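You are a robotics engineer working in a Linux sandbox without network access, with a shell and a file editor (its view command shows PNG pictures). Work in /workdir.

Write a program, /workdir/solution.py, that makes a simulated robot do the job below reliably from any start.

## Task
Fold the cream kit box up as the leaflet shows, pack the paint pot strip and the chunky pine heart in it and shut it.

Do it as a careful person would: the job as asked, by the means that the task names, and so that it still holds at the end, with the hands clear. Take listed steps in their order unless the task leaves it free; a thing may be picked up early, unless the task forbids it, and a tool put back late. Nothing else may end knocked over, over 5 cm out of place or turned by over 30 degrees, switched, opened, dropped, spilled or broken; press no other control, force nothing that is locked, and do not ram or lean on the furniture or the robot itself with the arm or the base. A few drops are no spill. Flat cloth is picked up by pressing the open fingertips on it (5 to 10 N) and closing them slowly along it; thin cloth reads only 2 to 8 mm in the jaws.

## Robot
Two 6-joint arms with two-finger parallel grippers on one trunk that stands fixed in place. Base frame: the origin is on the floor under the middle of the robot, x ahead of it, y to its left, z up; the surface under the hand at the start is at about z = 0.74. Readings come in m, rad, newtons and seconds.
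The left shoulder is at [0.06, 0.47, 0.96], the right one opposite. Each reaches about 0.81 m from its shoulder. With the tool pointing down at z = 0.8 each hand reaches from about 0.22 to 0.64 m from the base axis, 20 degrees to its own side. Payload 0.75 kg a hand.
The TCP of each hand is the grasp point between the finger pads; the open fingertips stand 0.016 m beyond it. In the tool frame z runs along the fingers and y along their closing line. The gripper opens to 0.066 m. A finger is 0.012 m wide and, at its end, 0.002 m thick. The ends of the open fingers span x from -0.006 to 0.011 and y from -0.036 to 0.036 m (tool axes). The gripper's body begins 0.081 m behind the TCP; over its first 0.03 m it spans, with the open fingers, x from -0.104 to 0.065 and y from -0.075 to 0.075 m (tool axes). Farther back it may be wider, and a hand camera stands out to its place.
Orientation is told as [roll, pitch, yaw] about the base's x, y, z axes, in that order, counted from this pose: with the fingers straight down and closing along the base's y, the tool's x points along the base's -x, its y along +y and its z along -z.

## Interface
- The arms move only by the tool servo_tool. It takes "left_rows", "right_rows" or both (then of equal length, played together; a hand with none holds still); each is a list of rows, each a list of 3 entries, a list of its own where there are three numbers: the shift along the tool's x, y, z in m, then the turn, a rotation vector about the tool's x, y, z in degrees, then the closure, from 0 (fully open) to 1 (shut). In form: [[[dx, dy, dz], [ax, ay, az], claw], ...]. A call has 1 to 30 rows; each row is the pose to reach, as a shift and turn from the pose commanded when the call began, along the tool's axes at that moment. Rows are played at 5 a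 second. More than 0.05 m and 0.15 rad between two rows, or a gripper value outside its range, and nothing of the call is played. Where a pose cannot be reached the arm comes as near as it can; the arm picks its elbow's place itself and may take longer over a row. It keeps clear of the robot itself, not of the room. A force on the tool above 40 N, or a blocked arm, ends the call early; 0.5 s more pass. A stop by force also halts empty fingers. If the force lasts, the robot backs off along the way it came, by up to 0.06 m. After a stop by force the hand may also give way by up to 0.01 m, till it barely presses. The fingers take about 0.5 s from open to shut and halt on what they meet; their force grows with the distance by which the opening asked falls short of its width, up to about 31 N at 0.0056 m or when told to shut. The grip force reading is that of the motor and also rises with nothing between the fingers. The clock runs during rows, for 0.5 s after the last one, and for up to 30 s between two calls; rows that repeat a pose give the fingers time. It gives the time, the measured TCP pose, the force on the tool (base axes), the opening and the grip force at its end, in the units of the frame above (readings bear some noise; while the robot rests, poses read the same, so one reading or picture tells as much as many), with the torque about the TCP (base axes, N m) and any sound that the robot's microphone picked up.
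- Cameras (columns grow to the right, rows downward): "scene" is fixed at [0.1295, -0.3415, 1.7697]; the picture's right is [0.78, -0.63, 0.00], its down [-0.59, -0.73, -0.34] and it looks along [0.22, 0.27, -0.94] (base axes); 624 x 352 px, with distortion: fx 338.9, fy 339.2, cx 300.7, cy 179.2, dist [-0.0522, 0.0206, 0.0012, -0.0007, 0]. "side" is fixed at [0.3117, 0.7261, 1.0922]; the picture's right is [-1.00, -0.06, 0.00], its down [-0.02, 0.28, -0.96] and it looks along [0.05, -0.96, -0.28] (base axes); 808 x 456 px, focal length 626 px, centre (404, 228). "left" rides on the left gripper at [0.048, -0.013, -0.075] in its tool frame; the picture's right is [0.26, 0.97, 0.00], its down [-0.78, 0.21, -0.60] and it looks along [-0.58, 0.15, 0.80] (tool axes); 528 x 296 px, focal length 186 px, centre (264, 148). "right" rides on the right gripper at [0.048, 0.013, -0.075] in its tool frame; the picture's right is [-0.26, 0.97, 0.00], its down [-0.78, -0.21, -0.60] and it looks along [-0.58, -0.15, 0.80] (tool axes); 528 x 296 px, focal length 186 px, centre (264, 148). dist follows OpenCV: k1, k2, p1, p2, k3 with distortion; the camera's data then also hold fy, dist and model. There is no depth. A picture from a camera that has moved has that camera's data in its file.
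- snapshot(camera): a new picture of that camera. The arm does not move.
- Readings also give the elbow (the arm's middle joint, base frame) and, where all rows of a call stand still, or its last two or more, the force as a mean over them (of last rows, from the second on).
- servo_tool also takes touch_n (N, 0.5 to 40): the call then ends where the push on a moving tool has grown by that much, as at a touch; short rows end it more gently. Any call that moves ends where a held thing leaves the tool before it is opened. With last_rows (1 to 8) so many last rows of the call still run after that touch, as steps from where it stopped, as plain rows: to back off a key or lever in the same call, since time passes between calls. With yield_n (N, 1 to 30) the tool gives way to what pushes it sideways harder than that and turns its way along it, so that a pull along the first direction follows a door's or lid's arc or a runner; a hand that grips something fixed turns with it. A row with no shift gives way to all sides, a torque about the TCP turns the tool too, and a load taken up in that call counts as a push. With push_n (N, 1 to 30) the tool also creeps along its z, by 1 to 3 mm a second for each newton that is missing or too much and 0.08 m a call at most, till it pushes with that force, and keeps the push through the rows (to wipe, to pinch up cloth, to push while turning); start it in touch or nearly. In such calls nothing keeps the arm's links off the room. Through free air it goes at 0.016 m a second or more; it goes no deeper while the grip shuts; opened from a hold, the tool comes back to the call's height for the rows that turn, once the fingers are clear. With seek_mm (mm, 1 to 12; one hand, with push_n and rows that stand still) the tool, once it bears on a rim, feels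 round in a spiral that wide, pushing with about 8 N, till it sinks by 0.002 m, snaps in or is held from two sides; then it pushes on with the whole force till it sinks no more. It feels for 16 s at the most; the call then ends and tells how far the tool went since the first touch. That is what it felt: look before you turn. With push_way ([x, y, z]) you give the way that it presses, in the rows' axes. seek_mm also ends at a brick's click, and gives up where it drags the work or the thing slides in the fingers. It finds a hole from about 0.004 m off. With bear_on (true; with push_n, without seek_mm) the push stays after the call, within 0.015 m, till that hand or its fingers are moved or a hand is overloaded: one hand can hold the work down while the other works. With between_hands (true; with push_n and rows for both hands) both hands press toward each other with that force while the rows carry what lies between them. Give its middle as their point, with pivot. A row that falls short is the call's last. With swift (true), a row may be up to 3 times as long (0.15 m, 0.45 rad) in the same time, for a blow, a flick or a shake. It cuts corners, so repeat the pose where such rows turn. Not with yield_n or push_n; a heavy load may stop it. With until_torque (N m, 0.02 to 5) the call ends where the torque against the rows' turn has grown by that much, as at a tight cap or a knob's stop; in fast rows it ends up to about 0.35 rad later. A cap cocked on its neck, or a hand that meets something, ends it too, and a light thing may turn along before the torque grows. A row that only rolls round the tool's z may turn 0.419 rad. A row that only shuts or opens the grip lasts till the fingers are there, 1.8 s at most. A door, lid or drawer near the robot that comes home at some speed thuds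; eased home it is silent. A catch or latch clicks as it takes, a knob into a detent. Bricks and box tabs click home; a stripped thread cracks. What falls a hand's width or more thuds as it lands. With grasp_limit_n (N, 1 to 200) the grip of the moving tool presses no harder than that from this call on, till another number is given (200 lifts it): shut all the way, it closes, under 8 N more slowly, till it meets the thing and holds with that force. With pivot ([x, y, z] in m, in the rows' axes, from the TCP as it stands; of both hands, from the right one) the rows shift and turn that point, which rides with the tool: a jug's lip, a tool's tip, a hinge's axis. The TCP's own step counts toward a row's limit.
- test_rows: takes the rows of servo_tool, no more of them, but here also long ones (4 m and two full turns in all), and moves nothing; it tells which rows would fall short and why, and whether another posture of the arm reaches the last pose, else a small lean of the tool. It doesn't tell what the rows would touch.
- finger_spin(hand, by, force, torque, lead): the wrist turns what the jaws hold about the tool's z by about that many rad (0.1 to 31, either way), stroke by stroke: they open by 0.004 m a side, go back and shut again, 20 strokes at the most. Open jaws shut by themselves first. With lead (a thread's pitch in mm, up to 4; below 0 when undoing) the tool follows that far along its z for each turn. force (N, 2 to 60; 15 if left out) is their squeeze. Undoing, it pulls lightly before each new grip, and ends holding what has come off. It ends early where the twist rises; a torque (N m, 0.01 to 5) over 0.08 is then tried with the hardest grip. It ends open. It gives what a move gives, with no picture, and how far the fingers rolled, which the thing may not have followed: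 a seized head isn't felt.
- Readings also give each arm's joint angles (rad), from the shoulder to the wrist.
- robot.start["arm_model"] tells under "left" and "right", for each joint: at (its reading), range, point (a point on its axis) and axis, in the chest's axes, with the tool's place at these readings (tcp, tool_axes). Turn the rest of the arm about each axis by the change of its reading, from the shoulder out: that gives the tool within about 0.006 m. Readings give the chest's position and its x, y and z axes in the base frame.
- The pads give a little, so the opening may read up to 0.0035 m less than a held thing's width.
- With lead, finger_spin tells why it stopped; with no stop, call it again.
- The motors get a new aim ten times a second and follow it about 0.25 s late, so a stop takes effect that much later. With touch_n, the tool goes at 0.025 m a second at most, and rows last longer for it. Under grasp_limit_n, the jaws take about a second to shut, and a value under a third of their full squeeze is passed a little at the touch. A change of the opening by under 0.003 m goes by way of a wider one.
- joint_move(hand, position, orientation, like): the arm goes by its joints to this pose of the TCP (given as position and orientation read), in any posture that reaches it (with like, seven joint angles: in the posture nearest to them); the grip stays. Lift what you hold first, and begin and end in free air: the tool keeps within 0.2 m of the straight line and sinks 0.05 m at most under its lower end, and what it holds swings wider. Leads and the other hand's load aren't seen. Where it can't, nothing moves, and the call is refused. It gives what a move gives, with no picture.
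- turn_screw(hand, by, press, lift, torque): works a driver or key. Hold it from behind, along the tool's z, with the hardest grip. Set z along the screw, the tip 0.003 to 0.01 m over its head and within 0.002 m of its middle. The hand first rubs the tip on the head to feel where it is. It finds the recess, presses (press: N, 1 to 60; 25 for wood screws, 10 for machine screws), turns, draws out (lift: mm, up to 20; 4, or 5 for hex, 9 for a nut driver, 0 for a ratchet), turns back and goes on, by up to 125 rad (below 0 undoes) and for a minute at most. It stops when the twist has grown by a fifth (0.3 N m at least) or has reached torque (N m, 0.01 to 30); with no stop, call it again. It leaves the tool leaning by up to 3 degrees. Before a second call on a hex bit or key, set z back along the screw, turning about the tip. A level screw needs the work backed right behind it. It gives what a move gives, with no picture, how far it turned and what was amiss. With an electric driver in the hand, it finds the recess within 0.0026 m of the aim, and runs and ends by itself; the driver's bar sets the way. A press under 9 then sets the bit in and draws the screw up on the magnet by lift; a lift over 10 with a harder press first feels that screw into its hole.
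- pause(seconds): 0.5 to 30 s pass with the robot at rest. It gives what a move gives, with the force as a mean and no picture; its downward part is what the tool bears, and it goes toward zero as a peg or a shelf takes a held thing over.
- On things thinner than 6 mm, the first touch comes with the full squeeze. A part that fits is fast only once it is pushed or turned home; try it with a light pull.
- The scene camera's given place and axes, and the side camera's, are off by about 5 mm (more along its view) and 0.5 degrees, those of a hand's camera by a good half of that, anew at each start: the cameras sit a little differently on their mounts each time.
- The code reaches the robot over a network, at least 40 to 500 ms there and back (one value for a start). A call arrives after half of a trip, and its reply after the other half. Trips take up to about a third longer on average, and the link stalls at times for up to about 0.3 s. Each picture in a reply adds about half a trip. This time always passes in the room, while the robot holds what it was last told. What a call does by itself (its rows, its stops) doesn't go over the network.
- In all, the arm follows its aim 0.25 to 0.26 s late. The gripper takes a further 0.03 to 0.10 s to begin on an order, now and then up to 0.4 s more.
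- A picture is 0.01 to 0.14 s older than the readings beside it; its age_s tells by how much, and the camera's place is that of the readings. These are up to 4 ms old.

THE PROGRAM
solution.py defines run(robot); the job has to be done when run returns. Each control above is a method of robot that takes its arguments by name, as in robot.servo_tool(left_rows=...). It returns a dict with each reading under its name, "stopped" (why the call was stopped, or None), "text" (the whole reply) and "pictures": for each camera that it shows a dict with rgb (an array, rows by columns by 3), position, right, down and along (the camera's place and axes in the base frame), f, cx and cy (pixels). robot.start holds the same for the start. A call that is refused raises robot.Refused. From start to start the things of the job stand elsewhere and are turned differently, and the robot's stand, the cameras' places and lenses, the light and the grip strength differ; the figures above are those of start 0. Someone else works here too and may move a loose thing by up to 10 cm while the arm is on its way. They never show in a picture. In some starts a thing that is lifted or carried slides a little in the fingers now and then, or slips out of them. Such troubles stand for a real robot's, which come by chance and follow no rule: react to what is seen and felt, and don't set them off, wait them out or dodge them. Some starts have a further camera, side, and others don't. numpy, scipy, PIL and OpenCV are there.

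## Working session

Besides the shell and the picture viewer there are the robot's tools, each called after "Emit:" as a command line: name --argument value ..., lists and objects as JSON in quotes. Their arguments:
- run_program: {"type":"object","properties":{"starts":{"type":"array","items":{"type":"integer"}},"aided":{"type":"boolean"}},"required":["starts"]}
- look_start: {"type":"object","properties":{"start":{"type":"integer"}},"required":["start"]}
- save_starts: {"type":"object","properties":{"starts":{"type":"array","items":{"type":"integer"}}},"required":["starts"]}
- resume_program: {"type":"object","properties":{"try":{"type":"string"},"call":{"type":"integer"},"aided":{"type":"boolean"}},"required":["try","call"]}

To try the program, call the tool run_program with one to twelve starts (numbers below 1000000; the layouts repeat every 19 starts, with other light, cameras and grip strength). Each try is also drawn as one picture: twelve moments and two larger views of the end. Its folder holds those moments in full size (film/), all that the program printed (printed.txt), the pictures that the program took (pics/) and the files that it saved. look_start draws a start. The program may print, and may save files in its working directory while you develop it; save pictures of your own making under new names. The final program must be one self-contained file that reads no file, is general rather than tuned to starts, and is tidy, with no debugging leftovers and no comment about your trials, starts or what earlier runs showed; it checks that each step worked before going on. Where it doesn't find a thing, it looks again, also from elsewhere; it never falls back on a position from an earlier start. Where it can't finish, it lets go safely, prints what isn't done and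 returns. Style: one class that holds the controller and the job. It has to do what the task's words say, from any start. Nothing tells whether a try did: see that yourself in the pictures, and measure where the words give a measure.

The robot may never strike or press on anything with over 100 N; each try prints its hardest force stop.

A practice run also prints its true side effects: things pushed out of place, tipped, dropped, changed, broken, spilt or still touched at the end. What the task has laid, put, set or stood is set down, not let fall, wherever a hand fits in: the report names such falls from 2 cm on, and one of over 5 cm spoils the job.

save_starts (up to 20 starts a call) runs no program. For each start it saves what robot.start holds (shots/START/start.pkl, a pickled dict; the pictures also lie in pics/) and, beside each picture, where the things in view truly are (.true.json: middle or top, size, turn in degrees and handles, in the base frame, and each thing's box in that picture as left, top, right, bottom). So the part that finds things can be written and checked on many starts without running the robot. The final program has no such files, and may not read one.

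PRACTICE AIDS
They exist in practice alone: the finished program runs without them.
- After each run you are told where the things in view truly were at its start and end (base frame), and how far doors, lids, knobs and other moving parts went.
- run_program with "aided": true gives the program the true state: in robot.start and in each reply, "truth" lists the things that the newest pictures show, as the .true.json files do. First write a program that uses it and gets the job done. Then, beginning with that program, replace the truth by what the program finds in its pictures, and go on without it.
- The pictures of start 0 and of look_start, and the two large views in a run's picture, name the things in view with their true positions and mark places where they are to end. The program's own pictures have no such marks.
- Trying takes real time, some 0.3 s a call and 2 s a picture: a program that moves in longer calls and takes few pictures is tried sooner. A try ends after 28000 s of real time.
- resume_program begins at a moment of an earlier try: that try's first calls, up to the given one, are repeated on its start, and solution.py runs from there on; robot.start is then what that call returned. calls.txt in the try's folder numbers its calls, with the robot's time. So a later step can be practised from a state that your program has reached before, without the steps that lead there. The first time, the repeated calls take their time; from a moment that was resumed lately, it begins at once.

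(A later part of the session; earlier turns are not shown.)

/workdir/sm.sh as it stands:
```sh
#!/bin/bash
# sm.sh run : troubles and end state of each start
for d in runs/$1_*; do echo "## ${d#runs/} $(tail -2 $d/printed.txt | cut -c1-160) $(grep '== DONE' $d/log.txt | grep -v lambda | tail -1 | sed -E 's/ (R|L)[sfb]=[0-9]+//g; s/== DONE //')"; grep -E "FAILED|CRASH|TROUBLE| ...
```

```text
truly, at the start (base frame, m): cream kit box middle [0.37, -0.332, 0.741], turned -166.0 degrees; paint pot strip middle [0.339, 0.101, 0.752], turned -161.0 degrees; cream kit box inside top [0.37, -0.334, 0.742], turned -166.0 degrees; chunky pine heart middle [0.369, 0.026, 0.75], turned 178.0 degrees; cream kit box inner wall middle [0.331, -0.172, 0.741], turned to -0.0 degrees (shut 90.0, open 0.0); cream kit box wall top middle [0.337, -0.2, 0.741], turned to -0.0 degrees (shut 90.0, open 0.0); cream kit box front wall middle [0.344, -0.228, 0.741], turned to -0.0 degrees (shut 90.0, open 0.0); cream kit box right front ear middle [0.245, -0.253, 0.741], turned to -0.0 degrees (shut 90.0, open 0.0); cream kit box left front ear middle [0.444, -0.204, 0.741], turned to -0.0 degrees (shut 90.0, open 0.0); cream kit box back wall middle [0.395, -0.436, 0.741], turned to -0.0 degrees (shut 90.0, open 0.0); cream kit box right side middle [0.27, -0.357, 0.741], turned to -0.0 degrees (shut 90.0, open 0.0); cream kit box right back ear middle [0.295, -0.46, 0.741], turned to 0.0 degrees (shut 90.0, open 0.0); cream kit box left side middle [0.469, -0.308, 0.741], turned to -0.0 degrees (shut 90.0, open 0.0); cream kit box left back ear middle [0.494, -0.411, 0.741], turned to 0.0 degrees (shut 90.0, open 0.0); cream kit box lid middle [0.419, -0.536, 0.741], turned to 0.0 degrees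 (shut 90.0, open 0.0); cream kit box right lid wing middle [0.33, -0.561, 0.741], turned to 0.0 degrees (shut 90.0, open 0.0)
truly, at the end (base frame, m): cream kit box middle [0.353, -0.027, 0.741], turned 178.0 degrees; paint pot strip middle [0.348, -0.056, 0.754], turned 0.0 degrees; cream kit box inside top [0.353, -0.028, 0.742], turned 178.0 degrees; chunky pine heart middle [0.356, -0.005, 0.752], turned 135.0 degrees; cream kit box back wall middle [0.351, -0.108, 0.768], turned to 87.7 degrees (shut 90.0, open 0.0); cream kit box right back ear middle [0.303, -0.103, 0.768], turned to 89.5 degrees (shut 90.0, open 0.0); cream kit box left back ear middle [0.398, -0.106, 0.768], turned to 89.5 degrees (shut 90.0, open 0.0); cream kit box wall top middle [0.355, 0.051, 0.794], turned to 92.2 degrees (shut 90.0, open 0.0); blue sock middle [0.599, 0.29, 0.744], its own corners (two of the hem, then the upper outer ends) [[0.458, 0.327, 0.745], [0.591, 0.224, 0.745], [0.751, 0.297, 0.746], [0.724, 0.347, 0.747]], the middle of its top edge [0.571, 0.295, 0.741], 100% lying open; cream kit box front wall middle [0.355, 0.054, 0.768], turned to 89.5 degrees (shut 90.0, open 0.0); cream kit box lid middle [0.353, -0.033, 0.792], turned to 93.3 degrees (shut 90.0, open 0.0); cream kit box inner wall middle [0.355, 0.048, 0.768], turned to 87.1 degrees (shut 90.0, open 0.0); cream kit box lid flap middle [0.355, 0.044, 0.769], turned to 86.5 degrees (shut 90.0, open 0.0); cream kit box left front ear middle [0.402, 0.05, 0.768], turned to 89.6 degrees (shut 90.0, open 0.0); cream kit box right lid wing middle [0.281, -0.028, 0.772], turned to 90.7 degrees (shut 90.0, open 0.0); kit box leaflet middle [0.681, -0.234, 0.873], turned -85.0 degrees
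truly, parts that move: cream kit box inner wall turns from 90 (shut) to 0 (open) degrees: -0 at the start, -0.1 to 147.3 on the way, 87.1 at the end; cream kit box wall top turns from 90 (shut) to 0 (open) degrees: -0 at the start, -0.7 to 94.9 on the way, 92.2 at the end; cream kit box front wall turns from 90 (shut) to 0 (open) degrees: -0 at the start, -0.2 to 90.5 on the way, 89.5 at the end; cream kit box right front ear turns from 90 (shut) to 0 (open) degrees: -0 at the start, -27.7 to 162.6 on the way, 89.6 at the end; cream kit box left front ear turns from 90 (shut) to 0 (open) degrees: -0 at the start, -31.9 to 160.6 on the way, 89.6 at the end; cream kit box back wall turns from 90 (shut) to 0 (open) degrees: -0 at the start, -1.9 to 87.7 on the way, 87.7 at the end; cream kit box right side turns from 90 (shut) to 0 (open) degrees: -0 at the start, -0 to 148 on the way, 89.5 at the end; cream kit box right back ear turns from 90 (shut) to 0 (open) degrees: 0 at the start, -27.7 to 162.3 on the way, 89.5 at the end

start 151: the program ran to its end; ended at 1253 s after 608 calls; force stops 0; side effects: none; picture: runs/100_start151/film.png
truly, at the start (base frame, m): cream kit box middle [0.36, -0.172, 0.741], turned 164.0 degrees; paint pot strip middle [0.356, 0.31, 0.752], turned -130.0 degrees; cream kit box inside top [0.359, -0.173, 0.742], turned 164.0 degrees; chunky pine heart middle [0.413, 0.193, 0.75], turned -155.0 degrees; cream kit box right side middle [0.261, -0.145, 0.741], turned to -0.0 degrees (shut 90.0, open 0.0); cream kit box right front ear middle [0.29, -0.042, 0.741], turned to -0.0 degrees (shut 90.0, open 0.0); cream kit box front wall middle [0.388, -0.069, 0.741], turned to -0.0 degrees (shut 90.0, open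 0.0); cream kit box right back ear middle [0.233, -0.247, 0.741], turned to 0.0 degrees (shut 90.0, open 0.0); cream kit box wall top middle [0.396, -0.041, 0.741], turned to -0.0 degrees (shut 90.0, open 0.0); cream kit box back wall middle [0.331, -0.275, 0.741], turned to -0.0 degrees (shut 90.0, open 0.0); cream kit box inner wall middle [0.404, -0.013, 0.741], turned to -0.0 degrees (shut 90.0, open 0.0); cream kit box left side middle [0.459, -0.2, 0.741], turned to -0.0 degrees (shut 90.0, open 0.0); cream kit box left front ear middle [0.487, -0.096, 0.741], turned to -0.0 degrees (shut 90.0, open 0.0); cream kit box right lid wing middle [0.213, -0.352, 0.741], turned to 0.0 degrees (shut 90.0, open 0.0); cream kit box left back ear middle [0.43, -0.302, 0.741], turned to 0.0 degrees (shut 90.0, open 0.0); cream kit box lid middle [0.304, -0.374, 0.741], turned to 0.0 degrees (shut 90.0, open 0.0)
truly, at the end (base frame, m): cream kit box middle [0.36, -0.024, 0.741], turned 178.0 degrees; paint pot strip middle [0.355, -0.052, 0.754], turned 179.0 degrees; cream kit box inside top [0.36, -0.025, 0.742], turned 178.0 degrees; chunky pine heart middle [0.35, 0.007, 0.752], turned -47.0 degrees; cream kit box back wall middle [0.358, -0.105, 0.768], turned to 87.7 degrees (shut 90.0, open 0.0); cream kit box left back ear middle [0.405, -0.103, 0.767], turned to 89.5 degrees (shut 90.0, open 0.0); blue sock middle [0.599, 0.44, 0.744], its own corners (two of the hem, then the upper outer ends) [[0.458, 0.477, 0.745], [0.591, 0.374, 0.745], [0.751, 0.447, 0.746], [0.724, 0.497, 0.747]], the middle of its top edge [0.571, 0.445, 0.741], 100% lying open; blue sock middle [0.599, 0.345, 0.744], its own corners (two of the hem, then the upper outer ends) [[0.458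, 0.382, 0.745], [0.591, 0.279, 0.745], [0.751, 0.352, 0.746], [0.724, 0.402, 0.747]], the middle of its top edge [0.571, 0.35, 0.741], 100% lying open; cream kit box wall top middle [0.362, 0.054, 0.794], turned to 92.8 degrees (shut 90.0, open 0.0); cream kit box right front ear middle [0.315, 0.055, 0.767], turned to 89.6 degrees (shut 90.0, open 0.0); cream kit box front wall middle [0.362, 0.057, 0.768], turned to 89.5 degrees (shut 90.0, open 0.0); cream kit box inner wall middle [0.362, 0.051, 0.768], turned to 86.4 degrees (shut 90.0, open 0.0); cream kit box lid flap middle [0.362, 0.047, 0.769], turned to 86.6 degrees (shut 90.0, open 0.0); cream kit box left front ear middle [0.409, 0.053, 0.767], turned to 89.6 degrees (shut 90.0, open 0.0); cream kit box lid middle [0.36, -0.03, 0.793], turned to 93.2 degrees (shut 90.0, open 0.0); tea towel middle [0.607, -0.6, 0.761], its own corners [[0.72, -0.511, 0.754], [0.717, -0.597, 0.75], [0.511, -0.693, 0.741], [0.638, -0.559, 0.786]], 21% lying open
truly, parts that move: cream kit box right side turns from 90 (shut) to 0 (open) degrees: -0 at the start, -0 to 152.6 on the way, 91 at the end; cream kit box right front ear turns from 90 (shut) to 0 (open) degrees: -0 at the start, -47 to 162.6 on the way, 89.6 at the end; cream kit box front wall turns from 90 (shut) to 0 (open) degrees: -0 at the start, -0.2 to 90.5 on the way, 89.5 at the end; cream kit box right back ear turns from 90 (shut) to 0 (open) degrees: 0 at the start, -46.9 to 161.2 on the way, 89.5 at the end; cream kit box wall top turns from 90 (shut) to 0 (open) degrees: -0 at the start, -0.7 to 94.9 on the way, 92.8 at the end; cream kit box back wall turns from 90 (shut) to 0 (open) degrees: -0 at the start, -3.5 to 87.7 on the way, 87.7 at the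 end; cream kit box inner wall turns from 90 (shut) to 0 (open) degrees: -0 at the start, -0.2 to 129.6 on the way, 86.4 at the end; cream kit box left side turns from 90 (shut) to 0 (open) degrees: -0 at the start, -0 to 151.4 on the way, 90.4 at the end
```

```bash
cd /workdir; ./sm.sh 100 | cut -c1-230; grep -h close runs/100_*/log.txt | awk '{print $4,$5}' | sort -k2 -n | tr '\n' ';'; echo; grep -A22 "STEP pack" runs/100_start144/log.txt | head -30 | cut -c1-150
```

```text
## 100_start112  [655 1410] shut front=90 ridge=92 inner=87 back=88 lid=93 Rw=91 Lw=90 flap=87 box=354,-28,177 cpu 74
## 100_start113  [640 1238] shut front=90 ridge=93 inner=86 back=88 lid=94 Rw=89 Lw=89 flap=86 box=356,-25,178 cpu 72
## 100_start120  [607 1149] shut front=90 ridge=94 inner=86 back=88 lid=93 Rw=90 Lw=89 flap=87 box=345,-29,177 cpu 68
## 100_start134  [673 1287] shut front=90 ridge=93 inner=86 back=88 lid=94 Rw=90 Lw=90 flap=86 box=344,-20,177 cpu 74
## 100_start137  [681 1367] shut front=90 ridge=92 inner=87 back=88 lid=94 Rw=90 Lw=91 flap=86 box=344,-19,178 cpu 74
## 100_start138  [614 1103] shut front=90 ridge=92 inner=87 back=88 lid=94 Rw=89 Lw=89 flap=86 box=354,-19,178 cpu 68
## 100_start139  [647 1174] shut front=90 ridge=92 inner=87 back=88 lid=93 Rw=90 Lw=89 flap=87 box=353,-21,177 cpu 72
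## 100_start144  [581 1258] fold_lid front=90 ridge=94 inner=86 back=11 Lw=92 flap=58 box=348,-22,179 cpu 67
[605 1312] TROUBLE the arm fell short of a pose attempt>pack>carry:948
[605 1312] FAILED the arm fell short of a pose @ [carry:948, move:449, play:91, play:431] Rs=91 Ls=90 Lf=90 Rb=91 front=90 ridge=94 inner=86 back=11 lid=35 Rw=91 Lw=92 flap=58 box=348,-22,179
[638 1392] TROUBLE the arm fell short of a pose attempt>pack>carry:948
[638 1392] FAILED the arm fell short of a pose @ [carry:948, move:449, play:91, play:431] Rs=91 Ls=90 Lf=90 Rb=91 front=90 ridge=94 inner=86 back=11 lid=35 Rw=91 Lw=92 flap=58 box=348,-22,179
[671 1472] TROUBLE the arm fell short of a pose attempt>pack>carry:948
[671 1472] FAILED the arm fell short of a pose @ [carry:948, move:449, play:91, play:431] Rs=91 Ls=90 Lf=90 Rb=91 front=90 ridge=94 inner=86 back=11 lid=35 Rw=91 Lw=92 flap=58 box=348,-22,179
[704 1551] TROUBLE the arm fell short of a pose attempt>pack>carry:948
[704 1551] FAILED the arm fell short of a pose @ [carry:948, move:449, play:91, play:431] Rs=91 Ls=90 Lf=90 Rb=91 front=90 ridge=94 inner=86 back=11 lid=35 Rw=91 Lw=92 flap=58 box=348,-22,179
[737 1630] TROUBLE the arm fell short of a pose attempt>pack>carry:948
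[737 1630] FAILED the arm fell short of a pose @ [carry:948, move:449, play:91, play:431] Rs=91 Ls=90 Lf=90 Rb=91 front=90 ridge=94 inner=86 back=11 lid=35 Rw=91 Lw=92 flap=58 box=348,-22,179
[762 1682] TROUBLE the arm fell short of a pose attempt>pack>carry:948
[762 1682] FAILED the arm fell short of a pose @ [carry:948, move:449, play:91, play:431] Rs=91 Ls=90 Lf=90 Rb=91 front=90 ridge=94 inner=86 back=11 lid=35 Rw=91 Lw=92 flap=58 box=348,-22,179
## 100_start150  [640 1185] shut front=90 ridge=92 inner=87 back=88 lid=93 Rw=91 Lw=89 flap=86 box=353,-27,178 cpu 73
## 100_start151  [605 1247] shut front=90 ridge=93 inner=86 back=88 lid=93 Rw=90 Lw=91 flap=87 box=360,-24,178 cpu 68
## 100_start41  [684 1549] shut front=90 ridge=84 inner=95 back=88 lid=93 Rw=90 Lw=90 flap=86 box=347,-14,179 cpu 75
## 100_start54  [604 1106] shut front=90 ridge=92 inner=87 back=88 lid=94 Rw=89 Lw=89 flap=86 box=355,-14,177 cpu 69
paint 0.03;paint 0.07;paint 0.60;paint 0.61;paint 0.61;pine 0.62;pine 0.64;paint 0.65;pine 0.66;paint 0.70;paint 0.72;paint 0.72;paint 0.74;paint 0.74;pine 0.74;paint 0.76;pine 0.76;paint 0.77;paint 0.78;pine 0.78;paint 0.79;paint 0.79;paint 0.79;paint 0.79;paint 0.80;pine 0.80;paint 0.81;paint 0.81;paint 0.81;pine 0.81;pine 0.82;paint 0.83;pine 0.83;pine 0.83;pine 0.85;paint 0.86;paint 0.86;paint 0.86;pine 0.86;paint 0.87;pine 0.87;pine 0.88;pine 0.89;paint 0.90;pine 0.92;pine 0.95;pine 0.95;pine 0.96;pine 0.96;pine 1.00;pine 1.00;pine 1.02;
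[583 1260] == STEP pack
[587 1268] spy paint 0.89 [287. 324.  88.] [290. 322. 752.] 89.0 0
[587 1268] carry paint left tilt 8 head 270 to [349.6 -50.1 748.7] cpu 67
[589 1273] spy paint 0.94 [287. 324.  88.] [290. 322. 752.] 89.0 0
[591 1277] close paint 0.03 [287. 320.  88.] [array([241., 263., 752.])]
[593 1282] spy paint 0.97 [238. 265. 270.] [241. 263. 752.] 90.0 0
[595 1284] spy paint 0.88 [238. 265.  90.] [241. 263. 752.] 90.0 0
[599 1298] carry paint left tilt -40 head 105 to [290.  325.9 749.2] cpu 76
[601 1305] spy paint 0.98 [238. 266. 270.] [241. 263. 752.] 90.0 0
[603 1309] close paint 0.60 [238. 268. 270.] [array([241., 263., 752.])]
[604 1311] REPLY left hand out of reach, approa row 2 (row 2: the arm would meet the robot's body; short by 0.009 m an attempt>pack>carry:948
[605 1312] TROUBLE the arm fell short of a pose attempt>pack>carry:948
[605 1312] FAILED the arm fell short of a pose @ ['carry:948', 'move:449', 'play:91', 'play:431'] Rs=91 Ls=90 Lf=90 Rb=91 front=90 ridge=94 inner=86 b
[613 1324] see survey 347,-19,180 off [-1  3  1] back=11/11 lid=35/35 
[616 1328] see survey 347,-19,180 off [-1  3  1] back=12/11 lid=35/35 
[616 1328] == STEP pack
[620 1338] spy paint 0.85 [239. 265. 270.] [241. 263. 752.] 90.0 0
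[624 1352] carry paint left tilt -40 head 75 to [290.  314.1 749.2] cpu 87
[626 1360] spy paint 0.97 None [241. 263. 752.] 90.0 0
[628 1365] spy paint 0.87 [238. 266. 270.] [241. 263. 752.] 90.0 0
[632 1379] carry paint left tilt -24 head 285 to [290.  323.1 748. ] cpu 96
[634 1386] spy paint 0.97 [238. 266. 270.] [241. 263. 752.] 90.0 0
[636 1389] close paint 0.79 [238. 266. 270.] [array([241., 263., 752.])]
[637 1391] REPLY left hand out of reach, approa row 2 (row 2: the arm would meet the robot's body; short by 0.013 m an attempt>pack>carry:948
[638 1392] TROUBLE the arm fell short of a pose attempt>pack>carry:948
[638 1392] FAILED the arm fell short of a pose @ ['carry:948', 'move:449', 'play:91', 'play:431'] Rs=91 Ls=90 Lf=90 Rb=91 front=90 ridge=94 inner=86 b
[646 1404] see survey 347,-19,180 off [-1  3  1] back=10/11 lid=37/35 
[649 1409] see survey 347,-19,180 off [-1  3  1] back=12/11 lid=35/35 
[649 1409] == STEP pack
[653 1418] spy paint 0.85 [239. 265. 270.] [241. 263. 752.] 90.0 0
```

```bash
cd /workdir && ls && wc -l src/*.py
```

```text
__pycache__
br.py
build.sh
core.py
dev.py
dv.py
ed.py
fl.sh
full.py
hb.pkl
hb.py
hh.py
hs.py
job.py
last.sh
lg.sh
mont.py
mv.sh
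old
pics
rb.py
res.py
resume.txt
rm.sh
runs
see.py
shots
show.sh
sm.sh
sol.py
solution.py
src
start0
t1.py
t2.py
t3.py
t4.py
t5.py
t6.py
t7.py
t8.py
t9.py
th.py
tk.py
trk.py
v
  208 src/a_head.py
  275 src/b_motion.py
  247 src/c_see.py
  286 src/d_things.py
  570 src/e_fold.py
 1586 total
```

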